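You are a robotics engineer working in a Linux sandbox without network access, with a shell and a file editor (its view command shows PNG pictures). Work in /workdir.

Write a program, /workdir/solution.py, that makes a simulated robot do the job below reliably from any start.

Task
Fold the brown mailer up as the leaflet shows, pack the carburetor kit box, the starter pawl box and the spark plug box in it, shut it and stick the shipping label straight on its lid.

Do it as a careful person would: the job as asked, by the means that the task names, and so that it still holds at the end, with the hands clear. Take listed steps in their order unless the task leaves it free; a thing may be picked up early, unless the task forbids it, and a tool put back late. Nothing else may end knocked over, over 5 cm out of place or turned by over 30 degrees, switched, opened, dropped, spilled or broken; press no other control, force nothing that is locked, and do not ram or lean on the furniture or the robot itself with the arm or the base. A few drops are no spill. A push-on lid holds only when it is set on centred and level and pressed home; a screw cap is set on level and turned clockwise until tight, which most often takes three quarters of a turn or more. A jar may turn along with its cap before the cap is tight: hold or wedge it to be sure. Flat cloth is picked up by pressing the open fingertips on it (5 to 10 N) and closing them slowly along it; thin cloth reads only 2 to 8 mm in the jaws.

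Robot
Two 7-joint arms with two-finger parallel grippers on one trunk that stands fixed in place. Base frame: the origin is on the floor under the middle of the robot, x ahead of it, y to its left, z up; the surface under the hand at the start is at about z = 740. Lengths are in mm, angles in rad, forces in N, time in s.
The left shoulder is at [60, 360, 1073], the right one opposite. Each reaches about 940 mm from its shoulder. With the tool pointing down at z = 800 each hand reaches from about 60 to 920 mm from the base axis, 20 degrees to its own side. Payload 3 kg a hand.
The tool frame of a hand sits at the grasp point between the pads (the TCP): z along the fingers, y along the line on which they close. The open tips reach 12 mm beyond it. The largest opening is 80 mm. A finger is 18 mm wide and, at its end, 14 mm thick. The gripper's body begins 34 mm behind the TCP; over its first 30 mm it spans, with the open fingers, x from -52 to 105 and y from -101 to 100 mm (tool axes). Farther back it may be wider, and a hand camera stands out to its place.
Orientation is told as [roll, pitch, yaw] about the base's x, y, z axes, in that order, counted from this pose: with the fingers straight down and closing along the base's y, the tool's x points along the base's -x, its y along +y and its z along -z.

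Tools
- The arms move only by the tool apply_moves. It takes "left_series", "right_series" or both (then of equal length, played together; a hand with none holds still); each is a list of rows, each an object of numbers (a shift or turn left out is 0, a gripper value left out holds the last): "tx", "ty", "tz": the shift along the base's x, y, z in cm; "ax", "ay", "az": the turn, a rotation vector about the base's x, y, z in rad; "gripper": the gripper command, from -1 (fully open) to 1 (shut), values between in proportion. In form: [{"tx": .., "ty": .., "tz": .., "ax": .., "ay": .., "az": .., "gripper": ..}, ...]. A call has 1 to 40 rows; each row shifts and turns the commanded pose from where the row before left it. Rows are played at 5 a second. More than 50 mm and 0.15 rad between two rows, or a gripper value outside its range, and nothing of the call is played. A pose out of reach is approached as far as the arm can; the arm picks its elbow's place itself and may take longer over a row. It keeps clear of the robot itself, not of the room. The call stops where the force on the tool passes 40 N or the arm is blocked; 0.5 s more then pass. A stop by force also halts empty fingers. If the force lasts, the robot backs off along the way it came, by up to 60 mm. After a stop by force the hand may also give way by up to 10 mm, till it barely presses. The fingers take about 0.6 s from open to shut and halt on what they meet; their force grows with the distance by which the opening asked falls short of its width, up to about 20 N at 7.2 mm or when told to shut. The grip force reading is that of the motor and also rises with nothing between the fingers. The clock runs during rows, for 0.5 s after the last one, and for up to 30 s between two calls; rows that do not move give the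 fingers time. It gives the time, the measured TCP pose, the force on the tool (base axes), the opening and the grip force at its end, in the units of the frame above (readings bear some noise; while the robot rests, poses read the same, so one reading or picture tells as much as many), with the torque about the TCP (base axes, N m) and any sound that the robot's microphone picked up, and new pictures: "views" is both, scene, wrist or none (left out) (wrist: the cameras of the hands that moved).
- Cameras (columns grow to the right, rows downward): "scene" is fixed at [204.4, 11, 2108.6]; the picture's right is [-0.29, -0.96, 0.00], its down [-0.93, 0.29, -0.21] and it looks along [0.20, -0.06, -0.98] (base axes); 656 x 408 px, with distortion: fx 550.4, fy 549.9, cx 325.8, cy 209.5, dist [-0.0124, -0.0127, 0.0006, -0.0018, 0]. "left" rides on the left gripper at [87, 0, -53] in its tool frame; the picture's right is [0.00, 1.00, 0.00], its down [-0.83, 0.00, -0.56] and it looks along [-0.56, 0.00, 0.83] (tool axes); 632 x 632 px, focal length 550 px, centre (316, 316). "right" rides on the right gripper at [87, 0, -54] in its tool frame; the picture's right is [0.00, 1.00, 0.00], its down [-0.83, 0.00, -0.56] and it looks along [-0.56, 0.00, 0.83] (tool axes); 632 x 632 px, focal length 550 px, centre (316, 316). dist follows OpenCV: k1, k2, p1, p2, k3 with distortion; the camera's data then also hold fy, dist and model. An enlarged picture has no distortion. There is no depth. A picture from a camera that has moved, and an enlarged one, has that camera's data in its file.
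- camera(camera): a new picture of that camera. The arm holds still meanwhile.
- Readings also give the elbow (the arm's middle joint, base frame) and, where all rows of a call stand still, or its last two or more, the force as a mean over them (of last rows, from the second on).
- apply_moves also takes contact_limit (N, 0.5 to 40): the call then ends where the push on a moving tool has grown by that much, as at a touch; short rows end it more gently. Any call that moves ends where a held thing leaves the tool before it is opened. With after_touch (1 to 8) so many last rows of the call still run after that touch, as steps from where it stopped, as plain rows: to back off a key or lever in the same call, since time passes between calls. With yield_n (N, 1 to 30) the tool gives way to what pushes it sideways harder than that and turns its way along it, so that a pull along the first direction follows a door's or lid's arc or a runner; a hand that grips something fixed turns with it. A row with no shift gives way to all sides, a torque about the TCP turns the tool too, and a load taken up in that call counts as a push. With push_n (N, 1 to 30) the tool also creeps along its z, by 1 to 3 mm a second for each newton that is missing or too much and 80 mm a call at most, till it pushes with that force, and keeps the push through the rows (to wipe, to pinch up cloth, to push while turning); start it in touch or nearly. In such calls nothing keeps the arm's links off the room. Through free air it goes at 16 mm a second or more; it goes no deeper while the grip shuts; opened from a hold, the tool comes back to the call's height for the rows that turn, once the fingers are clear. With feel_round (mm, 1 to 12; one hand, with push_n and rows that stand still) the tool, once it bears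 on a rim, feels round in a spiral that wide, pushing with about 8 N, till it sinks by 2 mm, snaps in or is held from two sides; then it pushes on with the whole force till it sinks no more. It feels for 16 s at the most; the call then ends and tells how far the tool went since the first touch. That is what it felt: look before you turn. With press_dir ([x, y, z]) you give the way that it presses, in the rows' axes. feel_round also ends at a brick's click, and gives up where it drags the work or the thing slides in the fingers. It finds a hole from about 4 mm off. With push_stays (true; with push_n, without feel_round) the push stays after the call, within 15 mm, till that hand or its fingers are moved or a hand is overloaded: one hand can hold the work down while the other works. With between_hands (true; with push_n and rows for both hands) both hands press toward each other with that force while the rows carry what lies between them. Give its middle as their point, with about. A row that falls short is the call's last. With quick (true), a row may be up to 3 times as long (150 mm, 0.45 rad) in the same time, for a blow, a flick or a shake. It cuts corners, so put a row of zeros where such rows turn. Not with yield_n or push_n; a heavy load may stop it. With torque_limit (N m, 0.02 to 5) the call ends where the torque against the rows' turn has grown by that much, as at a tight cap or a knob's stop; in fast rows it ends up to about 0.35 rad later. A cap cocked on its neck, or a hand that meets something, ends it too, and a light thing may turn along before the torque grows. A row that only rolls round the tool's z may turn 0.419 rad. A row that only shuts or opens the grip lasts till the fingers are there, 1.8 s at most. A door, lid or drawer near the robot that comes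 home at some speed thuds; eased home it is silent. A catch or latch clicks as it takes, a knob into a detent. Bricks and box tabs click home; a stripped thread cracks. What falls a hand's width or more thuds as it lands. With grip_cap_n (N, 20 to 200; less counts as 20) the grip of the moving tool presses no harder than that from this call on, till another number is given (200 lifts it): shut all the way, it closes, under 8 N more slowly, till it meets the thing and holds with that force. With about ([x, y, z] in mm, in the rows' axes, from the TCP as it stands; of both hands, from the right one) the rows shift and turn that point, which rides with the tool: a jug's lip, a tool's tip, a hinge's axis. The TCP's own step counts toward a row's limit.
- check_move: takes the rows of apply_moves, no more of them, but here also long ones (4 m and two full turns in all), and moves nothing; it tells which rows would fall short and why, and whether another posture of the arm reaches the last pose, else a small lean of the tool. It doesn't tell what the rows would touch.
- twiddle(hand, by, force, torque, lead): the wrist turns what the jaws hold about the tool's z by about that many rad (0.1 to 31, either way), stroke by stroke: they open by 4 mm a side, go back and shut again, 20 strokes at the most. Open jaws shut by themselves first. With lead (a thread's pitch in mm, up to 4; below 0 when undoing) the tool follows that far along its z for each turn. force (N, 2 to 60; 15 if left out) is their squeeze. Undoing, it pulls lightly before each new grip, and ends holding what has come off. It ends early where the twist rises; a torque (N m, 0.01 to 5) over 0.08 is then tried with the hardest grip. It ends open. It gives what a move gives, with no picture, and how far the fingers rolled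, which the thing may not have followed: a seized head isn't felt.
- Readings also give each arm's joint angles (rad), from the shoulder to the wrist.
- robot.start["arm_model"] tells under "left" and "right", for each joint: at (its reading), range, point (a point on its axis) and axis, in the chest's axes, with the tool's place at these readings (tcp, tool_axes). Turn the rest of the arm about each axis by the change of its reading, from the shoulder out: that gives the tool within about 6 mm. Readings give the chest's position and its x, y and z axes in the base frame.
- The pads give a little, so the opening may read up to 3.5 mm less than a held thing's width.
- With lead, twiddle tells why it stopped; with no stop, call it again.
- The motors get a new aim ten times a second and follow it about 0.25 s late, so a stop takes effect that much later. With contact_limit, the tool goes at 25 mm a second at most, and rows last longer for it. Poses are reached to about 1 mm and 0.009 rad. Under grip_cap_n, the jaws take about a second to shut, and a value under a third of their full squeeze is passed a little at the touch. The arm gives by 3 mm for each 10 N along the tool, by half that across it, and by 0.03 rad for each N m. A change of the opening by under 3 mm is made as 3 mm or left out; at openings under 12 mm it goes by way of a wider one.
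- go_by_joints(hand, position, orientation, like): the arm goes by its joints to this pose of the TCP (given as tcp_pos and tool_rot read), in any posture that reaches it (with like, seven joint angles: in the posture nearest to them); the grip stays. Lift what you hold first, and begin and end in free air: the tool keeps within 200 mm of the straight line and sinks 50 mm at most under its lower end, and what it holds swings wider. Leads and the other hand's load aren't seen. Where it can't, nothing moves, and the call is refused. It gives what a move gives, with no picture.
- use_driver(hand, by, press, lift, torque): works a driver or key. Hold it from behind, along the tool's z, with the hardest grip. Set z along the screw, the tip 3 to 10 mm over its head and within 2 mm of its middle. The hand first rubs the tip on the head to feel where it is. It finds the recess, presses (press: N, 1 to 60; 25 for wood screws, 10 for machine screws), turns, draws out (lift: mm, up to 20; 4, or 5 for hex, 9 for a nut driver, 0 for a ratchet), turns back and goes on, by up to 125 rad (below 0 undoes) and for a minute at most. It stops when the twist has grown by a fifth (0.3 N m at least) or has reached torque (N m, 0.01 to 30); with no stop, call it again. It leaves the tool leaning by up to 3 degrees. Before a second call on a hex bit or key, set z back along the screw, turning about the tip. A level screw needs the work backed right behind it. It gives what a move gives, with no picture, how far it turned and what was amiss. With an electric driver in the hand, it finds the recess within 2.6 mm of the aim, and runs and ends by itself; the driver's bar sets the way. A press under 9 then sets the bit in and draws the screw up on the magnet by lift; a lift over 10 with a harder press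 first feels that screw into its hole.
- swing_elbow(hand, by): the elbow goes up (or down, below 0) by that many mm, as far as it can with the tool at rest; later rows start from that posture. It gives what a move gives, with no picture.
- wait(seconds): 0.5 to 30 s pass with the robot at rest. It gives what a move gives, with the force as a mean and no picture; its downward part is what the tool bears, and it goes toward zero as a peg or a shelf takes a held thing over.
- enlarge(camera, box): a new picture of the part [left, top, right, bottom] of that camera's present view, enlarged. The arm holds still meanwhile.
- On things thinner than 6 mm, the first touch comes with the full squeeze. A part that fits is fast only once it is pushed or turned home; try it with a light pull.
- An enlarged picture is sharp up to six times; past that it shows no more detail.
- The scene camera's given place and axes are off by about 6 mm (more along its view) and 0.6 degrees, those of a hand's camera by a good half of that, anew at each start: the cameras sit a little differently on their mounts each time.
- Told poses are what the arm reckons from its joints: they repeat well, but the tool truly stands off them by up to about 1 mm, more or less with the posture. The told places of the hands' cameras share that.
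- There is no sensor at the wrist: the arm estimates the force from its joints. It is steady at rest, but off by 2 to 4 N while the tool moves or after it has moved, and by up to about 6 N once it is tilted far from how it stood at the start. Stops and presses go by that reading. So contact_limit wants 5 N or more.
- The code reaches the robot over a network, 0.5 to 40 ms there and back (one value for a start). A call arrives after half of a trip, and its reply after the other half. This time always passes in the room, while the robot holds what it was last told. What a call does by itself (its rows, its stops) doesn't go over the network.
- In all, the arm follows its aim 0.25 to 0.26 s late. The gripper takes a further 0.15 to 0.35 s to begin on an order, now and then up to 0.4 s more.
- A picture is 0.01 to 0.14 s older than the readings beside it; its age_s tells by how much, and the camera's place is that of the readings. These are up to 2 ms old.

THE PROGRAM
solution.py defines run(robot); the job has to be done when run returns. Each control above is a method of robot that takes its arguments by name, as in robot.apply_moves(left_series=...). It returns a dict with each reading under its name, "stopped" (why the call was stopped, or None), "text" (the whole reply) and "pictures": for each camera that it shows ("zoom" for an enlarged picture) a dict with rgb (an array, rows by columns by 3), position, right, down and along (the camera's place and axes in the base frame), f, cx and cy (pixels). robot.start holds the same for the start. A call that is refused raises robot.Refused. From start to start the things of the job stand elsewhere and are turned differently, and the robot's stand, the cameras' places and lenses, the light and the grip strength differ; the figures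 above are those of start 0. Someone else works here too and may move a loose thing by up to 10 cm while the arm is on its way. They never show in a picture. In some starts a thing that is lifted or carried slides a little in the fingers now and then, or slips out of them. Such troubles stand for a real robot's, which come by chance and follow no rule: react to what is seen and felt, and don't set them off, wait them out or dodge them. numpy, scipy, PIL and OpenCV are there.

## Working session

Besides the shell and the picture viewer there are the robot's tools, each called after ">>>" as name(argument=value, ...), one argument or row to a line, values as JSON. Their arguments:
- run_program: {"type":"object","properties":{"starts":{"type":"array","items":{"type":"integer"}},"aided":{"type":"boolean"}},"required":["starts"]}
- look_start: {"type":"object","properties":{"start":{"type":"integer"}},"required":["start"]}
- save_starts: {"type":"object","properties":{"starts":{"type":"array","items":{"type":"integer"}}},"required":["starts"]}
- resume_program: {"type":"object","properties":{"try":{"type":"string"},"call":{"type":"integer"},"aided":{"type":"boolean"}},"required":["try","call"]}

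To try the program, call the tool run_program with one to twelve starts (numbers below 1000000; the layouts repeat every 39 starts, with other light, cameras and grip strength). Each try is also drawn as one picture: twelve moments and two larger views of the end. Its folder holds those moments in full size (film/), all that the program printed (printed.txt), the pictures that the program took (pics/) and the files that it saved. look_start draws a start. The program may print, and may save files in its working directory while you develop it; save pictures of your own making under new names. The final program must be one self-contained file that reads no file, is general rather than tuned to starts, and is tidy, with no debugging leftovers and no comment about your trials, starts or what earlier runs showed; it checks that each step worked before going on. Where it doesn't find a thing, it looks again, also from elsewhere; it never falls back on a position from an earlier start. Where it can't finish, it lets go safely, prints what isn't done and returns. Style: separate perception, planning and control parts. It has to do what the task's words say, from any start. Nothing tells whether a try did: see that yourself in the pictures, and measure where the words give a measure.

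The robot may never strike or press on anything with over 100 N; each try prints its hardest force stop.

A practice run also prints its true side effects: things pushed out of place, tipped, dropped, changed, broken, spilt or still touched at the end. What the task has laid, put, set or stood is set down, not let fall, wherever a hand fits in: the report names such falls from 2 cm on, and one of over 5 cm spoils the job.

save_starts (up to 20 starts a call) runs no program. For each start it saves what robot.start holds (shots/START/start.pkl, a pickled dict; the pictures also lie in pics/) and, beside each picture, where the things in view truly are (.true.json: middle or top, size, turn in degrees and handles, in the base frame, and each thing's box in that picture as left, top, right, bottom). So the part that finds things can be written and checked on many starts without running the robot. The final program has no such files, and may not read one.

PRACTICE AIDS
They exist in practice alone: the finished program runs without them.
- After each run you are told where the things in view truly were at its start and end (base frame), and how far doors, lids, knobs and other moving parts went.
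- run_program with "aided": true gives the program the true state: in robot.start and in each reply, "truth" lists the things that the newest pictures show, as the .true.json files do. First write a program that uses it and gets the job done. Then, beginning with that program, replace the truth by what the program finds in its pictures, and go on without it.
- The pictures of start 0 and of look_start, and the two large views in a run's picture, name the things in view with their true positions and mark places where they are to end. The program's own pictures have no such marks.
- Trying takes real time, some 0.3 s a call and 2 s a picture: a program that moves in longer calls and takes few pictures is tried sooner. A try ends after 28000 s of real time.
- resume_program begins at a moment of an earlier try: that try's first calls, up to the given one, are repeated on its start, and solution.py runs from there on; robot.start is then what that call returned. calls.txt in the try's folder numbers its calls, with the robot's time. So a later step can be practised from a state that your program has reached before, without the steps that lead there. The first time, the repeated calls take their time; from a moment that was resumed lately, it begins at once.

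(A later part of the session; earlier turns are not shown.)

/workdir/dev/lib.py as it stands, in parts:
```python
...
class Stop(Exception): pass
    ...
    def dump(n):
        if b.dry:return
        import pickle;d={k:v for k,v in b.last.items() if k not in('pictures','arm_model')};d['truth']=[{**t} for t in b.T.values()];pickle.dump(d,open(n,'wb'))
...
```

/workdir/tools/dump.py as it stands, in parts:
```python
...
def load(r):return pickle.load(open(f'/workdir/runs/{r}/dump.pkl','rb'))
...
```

>>> run_program(
  starts=[14,25,32,7],
  aided=true,
)

```text
start 14: the program ran to its end; ended at 972 s after 639 calls; force stops 1, the hardest at 40 N; side effects: none; picture: runs/073_start14/film.png
truly, at the start (base frame, mm): brown mailer middle [474.0, -78.0, 741.0], turned -84.0 degrees; carburetor kit box middle [547.0, 418.0, 748.0], turned 133.0 degrees; brown mailer inside top [478.0, -78.0, 743.0], turned -84.0 degrees; starter pawl box middle [354.0, 226.0, 748.0], turned -28.0 degrees; spark plug box middle [547.0, 274.0, 751.0], turned -97.0 degrees; shipping label middle [474.0, -442.0, 815.0], turned -66.0 degrees; brown mailer right back ear middle [579.0, -190.0, 741.0], turned to 0.0 degrees (shut 90.0, open 0.0); brown mailer right lid wing middle [672.0, -169.0, 741.0], turned to 0.0 degrees (shut 90.0, open 0.0); brown mailer back wall middle [568.0, -68.0, 741.0], turned to -0.0 degrees (shut 90.0, open 0.0); brown mailer lid middle [660.0, -59.0, 741.0], turned to -0.0 degrees (shut 90.0, open 0.0); brown mailer right outer wall middle [488.0, -208.0, 741.0], turned to 0.0 degrees (shut 90.0, open 0.0); brown mailer right wall top middle [491.0, -244.0, 741.0], turned to 0.0 degrees (shut 90.0, open 0.0); brown mailer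 right inner wall middle [495.0, -279.0, 741.0], turned to 0.0 degrees (shut 90.0, open 0.0); brown mailer left inner wall middle [454.0, 123.0, 741.0], turned to 0.0 degrees (shut 90.0, open 0.0); brown mailer tuck flap middle [748.0, -50.0, 741.0], turned to -0.0 degrees (shut 90.0, open 0.0); brown mailer left wall top middle [457.0, 88.0, 741.0], turned to 0.0 degrees (shut 90.0, open 0.0)
truly, at the end (base frame, mm): brown mailer middle [465.0, -39.0, 741.0], turned -92.0 degrees; shipping label middle [459.0, -56.0, 806.0], turned -92.0 degrees; brown mailer right wall top middle [461.0, -134.0, 807.0], turned to 84.3 degrees (shut 90.0, open 0.0); brown mailer left wall top middle [468.0, 56.0, 807.0], turned to 79.1 degrees (shut 90.0, open 0.0); label feeder middle [504.0, -429.0, 777.0], turned -66.0 degrees; brown mailer right outer wall middle [461.0, -138.0, 774.0], turned to 89.6 degrees (shut 90.0, open 0.0); brown mailer left outer wall middle [468.0, 59.0, 774.0], turned to 89.7 degrees (shut 90.0, open 0.0); brown mailer right lid wing middle [462.0, -126.0, 780.0], turned to 89.1 degrees (shut 90.0, open 0.0); brown mailer right inner wall middle [461.0, -130.0, 775.0], turned to 95.1 degrees (shut 90.0, open 0.0); brown mailer left inner wall middle [468.0, 52.0, 776.0], turned to 100.1 degrees (shut 90.0, open 0.0); brown mailer left lid wing middle [469.0, 48.0, 780.0], turned to 89.1 degrees (shut 90.0, open 0.0); brown mailer left front ear middle [434.0, 57.0, 773.0], turned to 89.6 degrees (shut 90.0, open 0.0); brown mailer right front ear middle [427.0, -133.0, 773.0], turned to 89.5 degrees (shut 90.0, open 0.0); brown mailer lid middle [465.0, -39.0, 804.0], turned to 91.4 degrees (shut 90.0, open 0.0); brown mailer back wall middle [526.0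, -41.0, 774.0], turned to 90.8 degrees (shut 90.0, open 0.0); brown mailer tuck flap middle [406.0, -37.0, 773.0], turned to 88.1 degrees (shut 90.0, open 0.0)
truly, parts that move: brown mailer right back ear turns from 90 (shut) to 0 (open) degrees: 0 at the start, -12.5 to 147.9 on the way, 89.6 at the end; brown mailer right lid wing turns from 90 (shut) to 0 (open) degrees: 0 at the start, 0 to 147.6 on the way, 89.1 at the end; brown mailer back wall turns from 90 (shut) to 0 (open) degrees: -0 at the start, -0 to 140.9 on the way, 90.8 at the end; brown mailer lid turns from 90 (shut) to 0 (open) degrees: -0 at the start, -51.5 to 91.4 on the way, 91.4 at the end; brown mailer right outer wall turns from 90 (shut) to 0 (open) degrees: 0 at the start, 0 to 90.4 on the way, 89.6 at the end; brown mailer right wall top turns from 90 (shut) to 0 (open) degrees: 0 at the start, -0.1 to 99.1 on the way, 84.3 at the end; brown mailer right inner wall turns from 90 (shut) to 0 (open) degrees: 0 at the start, 0 to 110.2 on the way, 95.1 at the end; brown mailer left inner wall turns from 90 (shut) to 0 (open) degrees: 0 at the start, 0 to 111.2 on the way, 100.1 at the end
Trying to slide the blank to the table's edge: the fingers have lost their hold
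Trying to pack the starter pawl box: stopped (left hand): the held thing left the tool; the commanded pose is now the measured one
Trying to shut the lid: stopped in row 3 (right hand): the force on the tool passed its limit at 40 N (the readings are from after the stop); the commanded pose is now the measured one
undone [] 972s

start 25: the program ran to its end; ended at 871 s after 565 calls; force stops 4, the hardest at 40 N; side effects: none; picture: runs/073_start25/film.png
truly, at the start (base frame, mm): brown mailer middle [660.0, -82.0, 741.0], turned 132.0 degrees; carburetor kit box middle [531.0, 203.0, 748.0], turned 73.0 degrees; brown mailer inside top [657.0, -85.0, 743.0], turned 132.0 degrees; starter pawl box middle [887.0, 227.0, 748.0], turned -118.0 degrees; spark plug box middle [639.0, 298.0, 751.0], turned 1.0 degrees; shipping label middle [755.0, -392.0, 815.0], turned -86.0 degrees; brown mailer left lid wing middle [595.0, -290.0, 741.0], turned to 0.0 degrees (shut 90.0, open 0.0); brown mailer lid middle [521.0, -206.0, 741.0], turned to -0.0 degrees (shut 90.0, open 0.0); brown mailer left back ear middle [673.0, -235.0, 741.0], turned to 0.0 degrees (shut 90.0, open 0.0); brown mailer tuck flap middle [455.0, -265.0, 741.0], turned to -0.0 degrees (shut 90.0, open 0.0); brown mailer back wall middle [590.0, -145.0, 741.0], turned to -0.0 degrees (shut 90.0, open 0.0); brown mailer right front ear middle [648.0, 71.0, 741.0], turned to -0.0 degrees (shut 90.0, open 0.0); brown mailer right inner wall middle [525.0, 69.0, 741.0], turned to 0.0 degrees (shut 90.0, open 0.0); label feeder middle [788.0, -390.0, 777.0], turned -86.0 degrees; brown mailer right wall top middle [549.0, 42.0, 741.0], turned to 0.0 degrees (shut 90.0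, open 0.0); brown mailer left outer wall middle [748.0, -180.0, 741.0], turned to 0.0 degrees (shut 90.0, open 0.0)
truly, at the end (base frame, mm): brown mailer middle [456.0, -2.0, 741.0], turned -91.0 degrees; shipping label middle [458.0, -25.0, 806.0], turned -91.0 degrees; brown mailer right wall top middle [454.0, -97.0, 807.0], turned to 88.6 degrees (shut 90.0, open 0.0); brown mailer left wall top middle [458.0, 93.0, 807.0], turned to 80.9 degrees (shut 90.0, open 0.0); brown mailer right outer wall middle [454.0, -101.0, 774.0], turned to 89.6 degrees (shut 90.0, open 0.0); brown mailer left outer wall middle [458.0, 96.0, 774.0], turned to 89.6 degrees (shut 90.0, open 0.0); brown mailer right lid wing middle [455.0, -89.0, 780.0], turned to 89.1 degrees (shut 90.0, open 0.0); brown mailer right inner wall middle [454.0, -93.0, 775.0], turned to 90.7 degrees (shut 90.0, open 0.0); brown mailer left lid wing middle [458.0, 85.0, 780.0], turned to 89.1 degrees (shut 90.0, open 0.0); brown mailer left inner wall middle [458.0, 89.0, 776.0], turned to 98.3 degrees (shut 90.0, open 0.0); brown mailer left front ear middle [424.0, 94.0, 773.0], turned to 89.6 degrees (shut 90.0, open 0.0); brown mailer right front ear middle [420.0, -96.0, 773.0], turned to 89.5 degrees (shut 90.0, open 0.0); brown mailer lid middle [456.0, -2.0, 804.0], turned to 91.1 degrees (shut 90.0, open 0.0); brown mailer back wall middle [517.0, -3.0, 774.0], turned to 91.1 degrees (shut 90.0, open 0.0); brown mailer tuck flap middle [397.0, -1.0, 773.0], turned to 88.5 degrees (shut 90.0, open 0.0); brown mailer front wall middle [394.0, -1.0, 774.0], turned to 89.3 degrees (shut 90.0, open 0.0)
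truly, parts that move: brown mailer left lid wing turns from 90 (shut) to 0 (open) degrees: 0 at the start, 0 to 150.1 on the way, 89.1 at the end; brown mailer lid turns from 90 (shut) to 0 (open) degrees: -0 at the start, -45.7 to 91.1 on the way, 91.1 at the end; brown mailer left back ear turns from 90 (shut) to 0 (open) degrees: 0 at the start, -7.5 to 151.5 on the way, 89.6 at the end; brown mailer tuck flap turns from 90 (shut) to 0 (open) degrees: -0 at the start, -3.3 to 117.8 on the way, 88.5 at the end; brown mailer back wall turns from 90 (shut) to 0 (open) degrees: -0 at the start, -0 to 138.5 on the way, 91.1 at the end; brown mailer right front ear turns from 90 (shut) to 0 (open) degrees: -0 at the start, -20.9 to 152.6 on the way, 89.5 at the end; brown mailer right inner wall turns from 90 (shut) to 0 (open) degrees: 0 at the start, 0 to 105.4 on the way, 90.7 at the end; brown mailer right wall top turns from 90 (shut) to 0 (open) degrees: 0 at the start, -0.1 to 98.7 on the way, 88.6 at the end
Trying to slide the blank to the table's edge: stopped in row 9 (right hand): the force on the tool passed its limit at 40 N (the readings are from after the stop); the commanded pose is now the measured one
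Backing off: stopped in row 7 (left hand): the force on the tool passed its limit at 40 N (the readings are from after the stop); the commanded pose is now the measured one
Trying to slide the blank to the table's edge: stopped in row 13 (right hand): the force on the tool passed its limit at 40 N (the readings are from after the stop); the commanded pose is now the measured one
Backing off: stopped in row 5 (left hand): the force on the tool passed its limit at 40 N (the readings are from after the stop); the commanded pose is now the measured one
undone [] 870s

start 32: the program ran to its end; ended at 914 s after 601 calls; force stops 2, the hardest at 40 N; side effects: none; picture: runs/073_start32/film.png
truly, at the start (base frame, mm): brown mailer middle [478.0, -109.0, 741.0], turned -91.0 degrees; carburetor kit box middle [755.0, 308.0, 748.0], turned 87.0 degrees; brown mailer inside top [482.0, -109.0, 743.0], turned -91.0 degrees; starter pawl box middle [594.0, 364.0, 748.0], turned 164.0 degrees; spark plug box middle [504.0, 284.0, 751.0], turned 21.0 degrees; shipping label middle [465.0, -416.0, 815.0], turned -90.0 degrees; brown mailer left inner wall middle [481.0, 93.0, 741.0], turned to 0.0 degrees (shut 90.0, open 0.0); brown mailer back wall middle [572.0, -110.0, 741.0], turned to -0.0 degrees (shut 90.0, open 0.0); brown mailer left wall top middle [480.0, 58.0, 741.0], turned to 0.0 degrees (shut 90.0, open 0.0); brown mailer right back ear middle [569.0, -232.0, 741.0], turned to 0.0 degrees (shut 90.0, open 0.0); brown mailer right outer wall middle [476.0, -240.0, 741.0], turned to 0.0 degrees (shut 90.0, open 0.0); brown mailer lid middle [664.0, -111.0, 741.0], turned to -0.0 degrees (shut 90.0, open 0.0); brown mailer left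 back ear middle [572.0, 12.0, 741.0], turned to 0.0 degrees (shut 90.0, open 0.0); brown mailer left outer wall middle [480.0, 22.0, 741.0], turned to 0.0 degrees (shut 90.0, open 0.0); brown mailer right lid wing middle [664.0, -223.0, 741.0], turned to 0.0 degrees (shut 90.0, open 0.0); brown mailer right wall top middle [476.0, -276.0, 741.0], turned to 0.0 degrees (shut 90.0, open 0.0)
truly, at the end (base frame, mm): brown mailer middle [431.0, -40.0, 741.0], turned -91.0 degrees; shipping label middle [431.0, -64.0, 806.0], turned -91.0 degrees; label feeder middle [498.0, -416.0, 777.0], turned -90.0 degrees; brown mailer left wall top middle [432.0, 55.0, 807.0], turned to 79.6 degrees (shut 90.0, open 0.0); brown mailer right wall top middle [430.0, -136.0, 807.0], turned to 87.1 degrees (shut 90.0, open 0.0); brown mailer left outer wall middle [432.0, 58.0, 774.0], turned to 89.7 degrees (shut 90.0, open 0.0); brown mailer left lid wing middle [433.0, 47.0, 780.0], turned to 89.1 degrees (shut 90.0, open 0.0); brown mailer left inner wall middle [432.0, 51.0, 776.0], turned to 99.6 degrees (shut 90.0, open 0.0); brown mailer right outer wall middle [430.0, -139.0, 774.0], turned to 89.6 degrees (shut 90.0, open 0.0); brown mailer right lid wing middle [430.0, -128.0, 780.0], turned to 89.1 degrees (shut 90.0, open 0.0); brown mailer right inner wall middle [430.0, -132.0, 775.0], turned to 92.3 degrees (shut 90.0, open 0.0); brown mailer left front ear middle [398.0, 55.0, 773.0], turned to 89.6 degrees (shut 90.0, open 0.0); brown mailer right front ear middle [395.0, -135.0, 773.0], turned to 89.5 degrees (shut 90.0, open 0.0); brown mailer lid middle [431.0, -40.0, 804.0], turned to 91.2 degrees (shut 90.0, open 0.0); brown mailer back wall middle [492.0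, -41.0, 774.0], turned to 91.0 degrees (shut 90.0, open 0.0); brown mailer tuck flap middle [372.0, -40.0, 773.0], turned to 88.4 degrees (shut 90.0, open 0.0)
truly, parts that move: brown mailer left inner wall turns from 90 (shut) to 0 (open) degrees: 0 at the start, -0.1 to 111.8 on the way, 99.6 at the end; brown mailer back wall turns from 90 (shut) to 0 (open) degrees: -0 at the start, -0 to 140.1 on the way, 91 at the end; brown mailer left wall top turns from 90 (shut) to 0 (open) degrees: 0 at the start, -0.1 to 85.6 on the way, 79.6 at the end; brown mailer right back ear turns from 90 (shut) to 0 (open) degrees: 0 at the start, -1 to 147.9 on the way, 89.6 at the end; brown mailer right outer wall turns from 90 (shut) to 0 (open) degrees: 0 at the start, 0 to 90.4 on the way, 89.6 at the end; brown mailer lid turns from 90 (shut) to 0 (open) degrees: -0 at the start, -50.3 to 91.3 on the way, 91.2 at the end; brown mailer left back ear turns from 90 (shut) to 0 (open) degrees: 0 at the start, -10.8 to 150 on the way, 89.6 at the end; brown mailer left outer wall turns from 90 (shut) to 0 (open) degrees: 0 at the start, -0.1 to 90.4 on the way, 89.7 at the end
Trying to slide the blank to the table's edge: the fingers have lost their hold
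Trying to slide the blank to the table's edge: stopped in row 6 (left hand): the force on the tool passed its limit at 40 N (the readings are from after the stop); the commanded pose is now the measured one
Backing off: stopped in row 4 (left hand): the force on the tool passed its limit at 40 N (the readings are from after the stop); the commanded pose is now the measured one
undone [] 914s

start 7: the program ran to its end; ended at 844 s after 549 calls; force stops 0; side effects: none; picture: runs/073_start7/film.png
truly, at the start (base frame, mm): brown mailer middle [558.0, 72.0, 741.0], turned -112.0 degrees; carburetor kit box middle [698.0, 345.0, 748.0], turned 102.0 degrees; brown mailer inside top [561.0, 70.0, 743.0], turned -112.0 degrees; starter pawl box middle [808.0, 236.0, 748.0], turned -64.0 degrees; spark plug box middle [476.0, 302.0, 751.0], turned -22.0 degrees; shipping label middle [675.0, -340.0, 815.0], turned -69.0 degrees; brown mailer right lid wing middle [690.0, -101.0, 741.0], turned to 0.0 degrees (shut 90.0, open 0.0); brown mailer right back ear middle [598.0, -76.0, 741.0], turned to 0.0 degrees (shut 90.0, open 0.0); brown mailer lid middle [731.0, 2.0, 741.0], turned to -0.0 degrees (shut 90.0, open 0.0); brown mailer back wall middle [645.0, 37.0, 741.0], turned to -0.0 degrees (shut 90.0, open 0.0); brown mailer tuck flap middle [813.0, -31.0, 741.0], turned to -0.0 degrees (shut 90.0, open 0.0); label feeder middle [706.0, -328.0, 777.0], turned -69.0 degrees; brown mailer right outer wall middle [509.0, -50.0, 741.0], turned to 0.0 degrees (shut 90.0, open 0.0); brown mailer left inner wall middle [633.0, 259.0, 741.0], turned to 0.0 degrees (shut 90.0, open 0.0); brown mailer right wall top middle [495.0, -83.0,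 741.0], turned to 0.0 degrees (shut 90.0, open 0.0); brown mailer left front ear middle [517.0, 220.0, 741.0], turned to -0.0 degrees (shut 90.0, open 0.0)
truly, at the end (base frame, mm): brown mailer middle [439.0, 26.0, 741.0], turned -86.0 degrees; shipping label middle [442.0, 10.0, 806.0], turned -86.0 degrees; brown mailer right wall top middle [446.0, -69.0, 807.0], turned to 85.3 degrees (shut 90.0, open 0.0); brown mailer left wall top middle [432.0, 121.0, 807.0], turned to 80.3 degrees (shut 90.0, open 0.0); brown mailer right outer wall middle [446.0, -72.0, 774.0], turned to 89.6 degrees (shut 90.0, open 0.0); brown mailer right lid wing middle [446.0, -61.0, 780.0], turned to 89.1 degrees (shut 90.0, open 0.0); brown mailer right inner wall middle [446.0, -65.0, 775.0], turned to 94.0 degrees (shut 90.0, open 0.0); brown mailer left outer wall middle [432.0, 125.0, 774.0], turned to 89.7 degrees (shut 90.0, open 0.0); brown mailer left lid wing middle [433.0, 113.0, 780.0], turned to 89.1 degrees (shut 90.0, open 0.0); brown mailer left inner wall middle [432.0, 117.0, 776.0], turned to 99.0 degrees (shut 90.0, open 0.0); brown mailer lid middle [439.0, 26.0, 804.0], turned to 91.1 degrees (shut 90.0, open 0.0); brown mailer back wall middle [500.0, 31.0, 774.0], turned to 91.1 degrees (shut 90.0, open 0.0); label feeder middle [706.0, -328.0, 777.0], turned -69.0 degrees; brown mailer tuck flap middle [380.0, 22.0, 773.0], turned to 88.5 degrees (shut 90.0, open 0.0); brown mailer front wall middle [377.0, 22.0, 774.0], turned to 89.3 degrees (shut 90.0, open 0.0)
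truly, parts that move: brown mailer right lid wing turns from 90 (shut) to 0 (open) degrees: 0 at the start, 0 to 149.8 on the way, 89.1 at the end; brown mailer right back ear turns from 90 (shut) to 0 (open) degrees: 0 at the start, -0.9 to 148.9 on the way, 89.6 at the end; brown mailer lid turns from 90 (shut) to 0 (open) degrees: -0 at the start, -47 to 91.1 on the way, 91.1 at the end; brown mailer back wall turns from 90 (shut) to 0 (open) degrees: -0 at the start, -0 to 140 on the way, 91.1 at the end; brown mailer tuck flap turns from 90 (shut) to 0 (open) degrees: -0 at the start, -1.4 to 117.5 on the way, 88.5 at the end; brown mailer right outer wall turns from 90 (shut) to 0 (open) degrees: 0 at the start, 0 to 90.4 on the way, 89.6 at the end; brown mailer left inner wall turns from 90 (shut) to 0 (open) degrees: 0 at the start, 0 to 110.7 on the way, 99 at the end; brown mailer right wall top turns from 90 (shut) to 0 (open) degrees: 0 at the start, -0.1 to 99.1 on the way, 85.3 at the end
Trying to pack the carburetor kit box: the fingers have lost their hold
undone [] 844s
```

```bash
cd /workdir && cat tools/logs.sh && for s in 14 25 32 7; do echo "== $s"; grep -n -E "STOP|FAILED|print|REFUSED|LOST|heard" runs/073_start$s/log.txt | cut -c1-230; done
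```

```text
#!/bin/bash
# logs.sh run from_step
for r in /workdir/runs/$1_start*; do echo "== ${r##*/}"; awk -v s=${2:-0} '/ --- /{if($4>=s)p=1} p' $r/log.txt | tail -n ${3:-99} | sed 's/(the readings are.*//;s/approached as far as the arm can//' | cut -c1-190; done
== 14
3:#34 48s REFUSED go_by_joints left [353.3 224.8 884.7] it found no way there; nothing moved
4:#36 49s REFUSED go_by_joints left [353.3 224.8 884.7] it found no way there; nothing moved
5:#38 50s REFUSED go_by_joints left [353.3 224.8 884.7] it found no way there; nothing moved
6:#60 82s ['pick_box:1972'] STOP stopped in row 5 (left hand): the held thing left the tool; the commanded pose is now the measured one
7:#60 82s FAILED the fingers have lost their hold
10:#86 115s ['set_down:1802'] STOP stopped in row 12 (left hand): the force on the tool changed by as much as was asked; the commanded pose now lies on the row's line, as far along as t
42:#309 501s ['lock_side:2126'] STOP stopped in row 10 (left hand): the held thing left the tool; the commanded pose is now the measured one
43:#313 508s ['lock_side:2135'] heard: click, click
48:#341 555s ['lock_side:2134'] heard: click, click
56:#397 631s ['go_round:1751'] heard: thud STOP stopped (left hand): the held thing left the tool; the commanded pose is now the measured one
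57:#397 631s FAILED stopped (left hand): the held thing left the tool; the commanded pose is now the measured one
76:#540 832s ['tuck_in:2245'] STOP stopped in row 3 (right hand): the force on the tool passed its limit at 40 N (the readings are from after the stop); the commanded pose is now the me
77:#540 832s FAILED stopped in row 3 (right hand): the force on the tool passed its limit at 40 N (the readings are from after the stop); the commanded pose is now the measured one
83:#592 906s print take_label [1.04, 1.5, -0.5, 0.0] true [2.4 0.5 0. ] 0.0
84:#597 917s print take_label [0.08, -23.63, 3.18, 2.0] true [  2.1  17.  100. ] 0.0
86:#609 929s print show_label [0.69, 2.5, 0.5, 0.0] true [ 2.2  0.5 -4.9] 0.1
90:#639 972s print label_offset [1.02, -2.0, -7.0, 0.0] true [-1.5 -6.4 -2. ] 0.1
== 25
4:#53 75s ['stroke:1926'] STOP stopped in row 9 (right hand): the force on the tool passed its limit at 40 N (the readings are from after the stop); the commanded pose is now the me
5:#53 75s FAILED stopped in row 9 (right hand): the force on the tool passed its limit at 40 N (the readings are from after the stop); the commanded pose is now the measured one
6:#54 77s ['back_off:1851'] STOP stopped in row 7 (left hand): the force on the tool passed its limit at 40 N (the readings are from after the stop); the commanded pose is now the mea
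12:#87 120s ['stroke:1926'] STOP stopped in row 13 (right hand): the force on the tool passed its limit at 40 N (the readings are from after the stop); the commanded pose is now the m
13:#87 120s FAILED stopped in row 13 (right hand): the force on the tool passed its limit at 40 N (the readings are from after the stop); the commanded pose is now the measured one
14:#88 122s ['back_off:1851'] STOP stopped in row 5 (left hand): the force on the tool passed its limit at 40 N (the readings are from after the stop); the commanded pose is now the mea
44:#292 485s ['lock_side:2128'] STOP stopped in row 2 (left hand): the held thing left the tool; the commanded pose is now the measured one
45:#295 490s ['lock_side:2135'] heard: click, click
50:#320 533s ['lock_side:2126'] STOP stopped in row 10 (right hand): the held thing left the tool; the commanded pose is now the measured one
51:#322 536s ['lock_side:2128'] heard: click, click
75:#518 807s print take_label [1.09, 0.5, 1.0, 0.0] true [-0.2 -1.   0. ] 0.5
76:#523 816s print take_label [0.12, -23.76, 4.26, 3.0] true [ -0.1  17.  101. ] 0.5
78:#535 827s print show_label [0.82, -3.0, -1.0, 0.0] true [-0.3 -1.4 -5.4] -0.2
82:#565 870s print label_offset [1.19, 3.01, 0.45, -1.0] true [ 3.1 -0.7 -2. ] 0.2
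== 32
3:#39 56s ['pick_box:1972'] STOP stopped in row 4 (left hand): the held thing left the tool; the commanded pose is now the measured one
4:#39 56s FAILED the fingers have lost their hold
8:#76 106s ['stroke:1926'] STOP stopped in row 6 (left hand): the force on the tool passed its limit at 40 N (the readings are from after the stop); the commanded pose is now the mea
9:#76 106s FAILED stopped in row 6 (left hand): the force on the tool passed its limit at 40 N (the readings are from after the stop); the commanded pose is now the measured one
10:#77 108s ['back_off:1851'] STOP stopped in row 4 (left hand): the force on the tool passed its limit at 40 N (the readings are from after the stop); the commanded pose is now the mea
42:#297 487s ['lock_side:2126'] STOP stopped in row 10 (left hand): the held thing left the tool; the commanded pose is now the measured one
43:#301 494s ['lock_side:2135'] heard: click, click
48:#326 536s ['lock_side:2126'] STOP stopped in row 11 (right hand): the held thing left the tool; the commanded pose is now the measured one
49:#328 539s ['lock_side:2128'] heard: click, click
75:#550 844s REFUSED go_by_joints right [ 423.  -415.   943.6] it found no way there; nothing moved
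76:#551 844s REFUSED go_by_joints right [ 449.8 -432.5  953.1] it found no way there; nothing moved
77:#553 846s print take_label [1.11, 1.0, -0.5, 0.0] true [0.6 1.  0. ] 0.5
78:#558 856s print take_label [0.14, -25.28, 16.06, 1.0] true [-0.5 15.  97. ] 0.5
79:#560 858s REFUSED go_by_joints right [ 437.7 -245.6  948.9] it found no way there; nothing moved
81:#571 869s print show_label [0.63, -3.5, 1.5, 0.0] true [-1.   0.5 -4. ] -0.0
85:#601 914s print label_offset [0.9, 2.96, -2.55, -1.0] true [ 3.5 -2.  -2. ] 0.1
== 7
30:#265 445s ['lock_side:2126'] STOP stopped in row 10 (left hand): the held thing left the tool; the commanded pose is now the measured one
31:#269 451s ['lock_side:2135'] heard: click, click
36:#294 493s ['lock_side:2126'] STOP stopped in row 9 (right hand): the held thing left the tool; the commanded pose is now the measured one
37:#296 496s ['lock_side:2128'] heard: click, click
40:#315 527s ['pick_box:1972'] STOP stopped in row 5 (left hand): the held thing left the tool; the commanded pose is now the measured one
41:#315 527s FAILED the fingers have lost their hold
48:#374 596s ['set_down:1802'] STOP stopped in row 19 (left hand): the force on the tool changed by as much as was asked; the commanded pose now lies on the row's line, as far along as t
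66:#503 781s print take_label [1.18, -1.0, 0.5, 0.0] true [ 1.1 -0.7  0. ] 0.5
67:#508 790s print take_label [0.13, -24.18, 4.66, 2.0] true [  0.9  18.6 100. ] 0.5
69:#519 801s print show_label [0.86, 3.0, 0.5, 0.0] true [ 1.5  1.3 -5.5] 0.6
73:#549 844s print label_offset [1.23, -2.5, -5.5, 0.0] true [-2.2 -6.2 -2. ] -0.1
```

View /workdir/runs/073_start25/film.png

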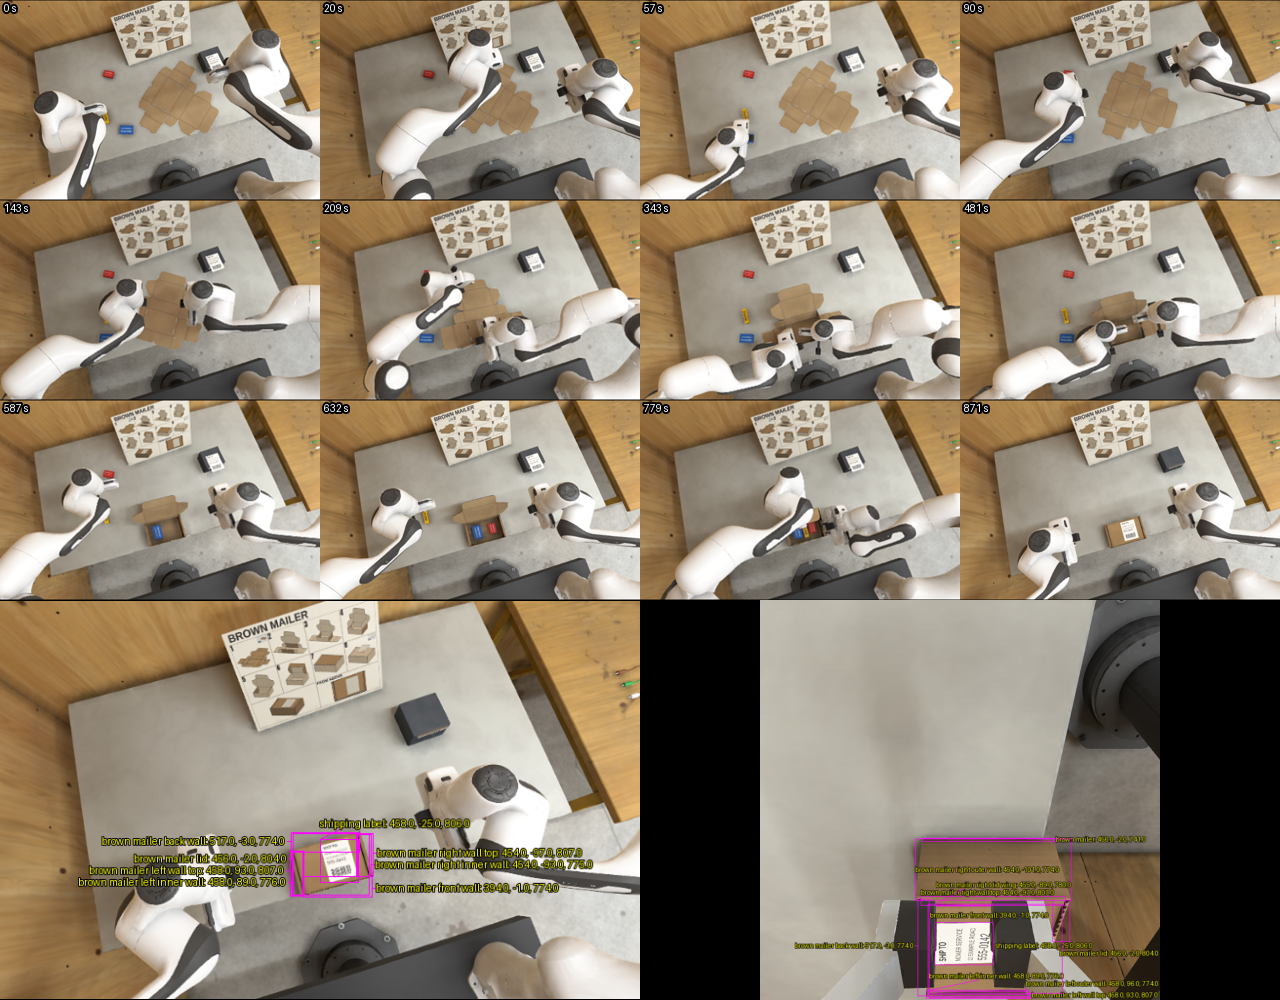

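```bash
cd /workdir && cat tools/tr.py tools/tb.py; python3 tools/tr.py 073_start25 46 56; echo; python3 tools/tr.py 073_start25 84 90; echo; python3 tools/tr.py 073_start32 72 79
```

```text
import sys,pickle,numpy as np
np.set_printoptions(precision=1,suppress=True,linewidth=250)
r,a,b=sys.argv[1],int(sys.argv[2]),int(sys.argv[3]);D=pickle.load(open(f'/workdir/runs/{r}/dump.pkl','rb'))
def short(n): return n.replace('left ','L').replace('right ','R').replace(' wall','').replace('wall ','').replace('front ear','fe').replace('back ear','be').replace('lid wing','wg').replace(' flap','')
for t in D['trace']:
    if a<=t['n']<=b:
        s=f"#{t['n']} {t.get('clock',0):.0f} {t['call'][:8]} {(t['at'] or [''])[0]}"
        for h in (t['hands'] if len(sys.argv)<5 else ('left','right')):
            if h+'_tcp_pos' in t:s+=f" |{h[0]} {np.array(t[h+'_tcp_pos'])} F{np.array(t[h+'_wrist_force']).round(0)} w{t[h+'_grip_width']}"
        T=t['truth']
        if T:s+=' '+' '.join(f"{short(k)}={v['now']:.0f}" for k,v in T.items() if abs(v.get('now',0))>2)
        print(s,*t['notes'])
"""python3 tools/tb.py run a b name : trace with the truth of a box/label"""
import sys,pickle,numpy as np
np.set_printoptions(precision=0,suppress=True,linewidth=250)
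r,a,b=sys.argv[1],int(sys.argv[2]),int(sys.argv[3]);D=pickle.load(open(f'/workdir/runs/{r}/dump.pkl','rb'))
for t in D['trace']:
    if a<=t['n']<=b and (t['hands'] or '-c' in sys.argv):
        s=f"#{t['n']} {t.get('clock',0):.0f} {t['call'][:5]} {(t['at'] or [''])[0]}"
        for h in t['hands']:s+=f" |{h[0]} {np.array(t[h+'_tcp_pos'])} {np.degrees(t[h+'_tool_rot'])} F{np.array(t[h+'_wrist_force']).round(0)} w{t[h+'_grip_width']} g{t[h+'_grasp_force']}"
        for k,v in t['truth'].items():
            if len(sys.argv)>4 and sys.argv[4] in k:s+=f" <{np.array(v.get('centre',0))} {v.get('yaw',0):.0f}>"
        print(s,*[n[:60] for n in t['notes']])
#46 68 go_by_jo stroke:1919 |l [588.3 149.1 891.7] F[0. 1. 1.] w0.0 
#47 69 go_by_jo stroke:1919 |l [624.9  64.6 896.2] F[0. 0. 1.] w0.0 
#48 70 go_by_jo stroke:1919 |l [667.7 -35.7 902.2] F[1. 1. 1.] w0.0 
#49 0 enlarge look:1696 
#50 0 camera look:1696 
#51 0 camera look:1696 
#52 73 apply_mo stroke:1924 |l [667.9 -34.6 755.3] F[-3.  3.  9.] w0.0 |r [ 542.  -228.7  755.2] F[-2. -3. 11.] w0.0 
#53 75 apply_mo stroke:1926 |l [601.5   6.3 755.6] F[0. 2. 1.] w0.0 |r [ 599.3 -222.9  755.7] F[ 0.  0. -0.] w9.9  STOP stopped in row 9 (right hand): the force on the tool passed its limit at 40 N (the readings are from after the stop); the commanded pose is now the me
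#54 77 apply_mo back_off:1851 |l [631.1  -9.2 755.4] F[-0.  1.  2.] w0.0 |r [ 574.5 -231.9  755.6] F[-0.  0. -1.] w0.0  STOP stopped in row 7 (left hand): the force on the tool passed its limit at 40 N (the readings are from after the stop); the commanded pose is now the mea
#55 79 apply_mo let_go:1831 |r [ 574.7 -231.7  755.5] F[-0. -0. -1.] w24.0 
#56 80 apply_mo let_go:1833 |r [ 574.3 -232.3  825. ] F[ 2. -0. -0.] w24.0 

#84 0 camera look:1696 
#85 0 camera look:1696 
#86 118 apply_mo stroke:1924 |l [641.   65.2 755.2] F[-3.  2. 10.] w0.0 |r [ 547.1 -177.3  755.4] F[-3. -3. 10.] w0.0 
#87 120 apply_mo stroke:1926 |l [530.5  82.4 755.8] F[0. 0. 1.] w0.0 |r [ 641.9 -151.8  755.5] F[-1. -0.  2.] w9.9  STOP stopped in row 13 (right hand): the force on the tool passed its limit at 40 N (the readings are from after the stop); the commanded pose is now the m
#88 122 apply_mo back_off:1851 |l [538.4  82.7 755.6] F[-2.  0.  0.] w9.9 |r [ 635.1 -159.7  755.4] F[-2. -4.  5.] w0.0  STOP stopped in row 5 (left hand): the force on the tool passed its limit at 40 N (the readings are from after the stop); the commanded pose is now the mea
#89 124 apply_mo let_go:1831 |r [ 635.4 -159.2  755.5] F[ 0. -1. -1.] w24.0 
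#90 126 apply_mo let_go:1833 |r [ 635.5 -158.9  825.4] F[ 1. -2. -2.] w24.0 

#72 0 enlarge look:1696 
#73 0 camera look:1696 
#74 0 camera look:1696 
#75 105 apply_mo stroke:1924 |l [467.5  22.2 754.6] F[-1.  2. 10.] w0.0 |r [ 579.1 -178.9  755.1] F[-3.  0. 12.] w0.0 
#76 106 apply_mo stroke:1926 |l [441.6  62.1 754.9] F[0. 1. 1.] w9.9 |r [ 556.3 -139.4  755.7] F[1. 3. 2.] w0.0  STOP stopped in row 6 (left hand): the force on the tool passed its limit at 40 N (the readings are from after the stop); the commanded pose is now the mea
#77 108 apply_mo back_off:1851 |l [440.1  61.6 754.9] F[ 1. -3.  2.] w0.0 |r [ 554.9 -136.4  755.3] F[-2.  0.  3.] w0.0  STOP stopped in row 4 (left hand): the force on the tool passed its limit at 40 N (the readings are from after the stop); the commanded pose is now the mea
#78 109 apply_mo let_go:1831 |r [ 555.3 -135.5  755.2] F[-2.  2.  2.] w23.9 
#79 111 apply_mo let_go:1833 |r [ 555.4 -136.1  824.4] F[-1.  2.  1.] w23.9 
```

```bash
cd /workdir && grep -n "stroke" -r runs/073_start*/log.txt | head; python3 - <<'E'
import pickle,numpy as np
np.set_printoptions(precision=1,suppress=True,linewidth=200)
for s in (14,25,32,7):
    d=pickle.load(open(f'runs/073_start{s}/dump.pkl','rb'))
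    for t in d['trace']:
        if t['at'] and t['at'][0].startswith('stroke') and t['call']=='apply_moves' and len(t['hands'])==2:
            print(s,t['n'],t['at'][0],np.array(t['left_tcp_pos']),np.array(t['left_wrist_force']),np.array(t['right_tcp_pos']),np.array(t['right_wrist_force']),t['notes'][:1] and t['notes'][0][:50])
E
```

```text
runs/073_start25/log.txt:4:#53 75s ['stroke:1926'] STOP stopped in row 9 (right hand): the force on the tool passed its limit at 40 N (the readings are from after the stop); the commanded pose is now the me
runs/073_start25/log.txt:12:#87 120s ['stroke:1926'] STOP stopped in row 13 (right hand): the force on the tool passed its limit at 40 N (the readings are from after the stop); the commanded pose is now the m
runs/073_start32/log.txt:8:#76 106s ['stroke:1926'] STOP stopped in row 6 (left hand): the force on the tool passed its limit at 40 N (the readings are from after the stop); the commanded pose is now the mea
14 98 stroke:1924 [553.6  56.4 754.8] [-4.2  1.4  9.7] [ 512.9 -199.5  755.1] [-0.9 -1.3 11.2] []
14 99 stroke:1926 [449.  114.4 754.8] [ 4.3 -2.2  8.3] [ 381.4 -136.7  754.9] [ 5.5 -3.3 13.7] []
14 100 stroke:1927 [446.6 116.  910.5] [-1.6 -0.9 -1.2] [ 379.4 -135.6  910.9] [ 1.  -0.8  0.9] []
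14 109 stroke:1924 [388.  112.6 754.9] [-1.3  2.9 12.6] [ 453.3 -139.7  755.1] [-1.1 -3.2 12.9] []
14 110 stroke:1926 [380.8 114.6 755. ] [ 3.4 -1.6 11.2] [ 448.6 -136.8  755. ] [ 3.6 -4.6 12.9] []
14 111 stroke:1927 [379.4 116.  910.9] [-0.4 -0.1 -1.4] [ 446.8 -135.4  910.7] [-0.3  0.   0.4] []
25 52 stroke:1924 [667.9 -34.6 755.3] [-3.   2.6  9.4] [ 542.  -228.7  755.2] [-1.7 -2.6 10.9] []
25 53 stroke:1926 [601.5   6.3 755.6] [0.5 1.5 0.7] [ 599.3 -222.9  755.7] [ 0.2  0.2 -0.1] STOP stopped in row 9 (right hand): the force on t
25 74 stroke:1924 [696.4   9.1 755.3] [-3.2  2.3  8.7] [ 540.9 -200.3  755.5] [-1.4 -3.7  9.8] []
25 75 stroke:1926 [481.2  60.7 755.1] [3.8 3.3 9.6] [ 663.  -126.3  755.7] [-1.7 -6.6 10. ] []
25 76 stroke:1927 [479.   59.9 911.4] [-1.3  0.6  0.7] [ 661.5 -125.   911.1] [ 0.2 -0.7 -1.9] []
25 86 stroke:1924 [641.   65.2 755.2] [-3.4  2.   9.9] [ 547.1 -177.3  755.4] [-2.8 -2.7  9.7] []
25 87 stroke:1926 [530.5  82.4 755.8] [0.1 0.2 0.7] [ 641.9 -151.8  755.5] [-1.4 -0.3  2.2] STOP stopped in row 13 (right hand): the force on 
25 108 stroke:1924 [614.6 100.7 755.1] [-2.5  3.3 10.8] [ 534.5 -146.   755.5] [-2.7 -2.4 10.1] []
25 109 stroke:1926 [533.9 125.  755.2] [3.6 1.4 8.6] [ 598.3 -126.6  755.4] [-4.9 -5.7 10.9] []
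25 110 stroke:1927 [531.7 125.9 910.9] [ 0.4  0.5 -0.3] [ 598.1 -125.9  910.8] [ 0.5 -1.  -2.4] []
32 75 stroke:1924 [467.5  22.2 754.6] [-1.2  2.3  9.9] [ 579.1 -178.9  755.1] [-3.4  0.1 11.8] []
32 76 stroke:1926 [441.6  62.1 754.9] [0.5 1.2 1.4] [ 556.3 -139.4  755.7] [0.7 3.2 1.6] STOP stopped in row 6 (left hand): the force on th
32 98 stroke:1924 [477.5  57.8 754.7] [ 0.   3.2 10.4] [ 544.3 -193.3  755. ] [-2.9 -1.9 12.8] []
32 99 stroke:1926 [431.8 133.7 754.9] [ 0.5 -2.5 10.3] [ 500.  -117.3  755.1] [ 2.  -4.6 11. ] []
32 100 stroke:1927 [430.9 135.6 911.3] [ 1.1 -0.4  0.4] [ 498.4 -116.4  910.2] [-0.2  1.3  0.9] []
7 81 stroke:1924 [629.3 178.3 755.2] [-3.4  1.5 11. ] [597.5 -79.2 755. ] [-2.1 -3.5  8.6] []
7 82 stroke:1926 [531.8 146.2 755.1] [4.8 2.2 9.5] [ 597.1 -103.7  754.8] [-1.4  3.1  9.4] []
7 83 stroke:1927 [529.  145.2 910.6] [-1.  -1.  -0.5] [ 596.  -106.   911.5] [-1.2 -1.1 -0.8] []
```

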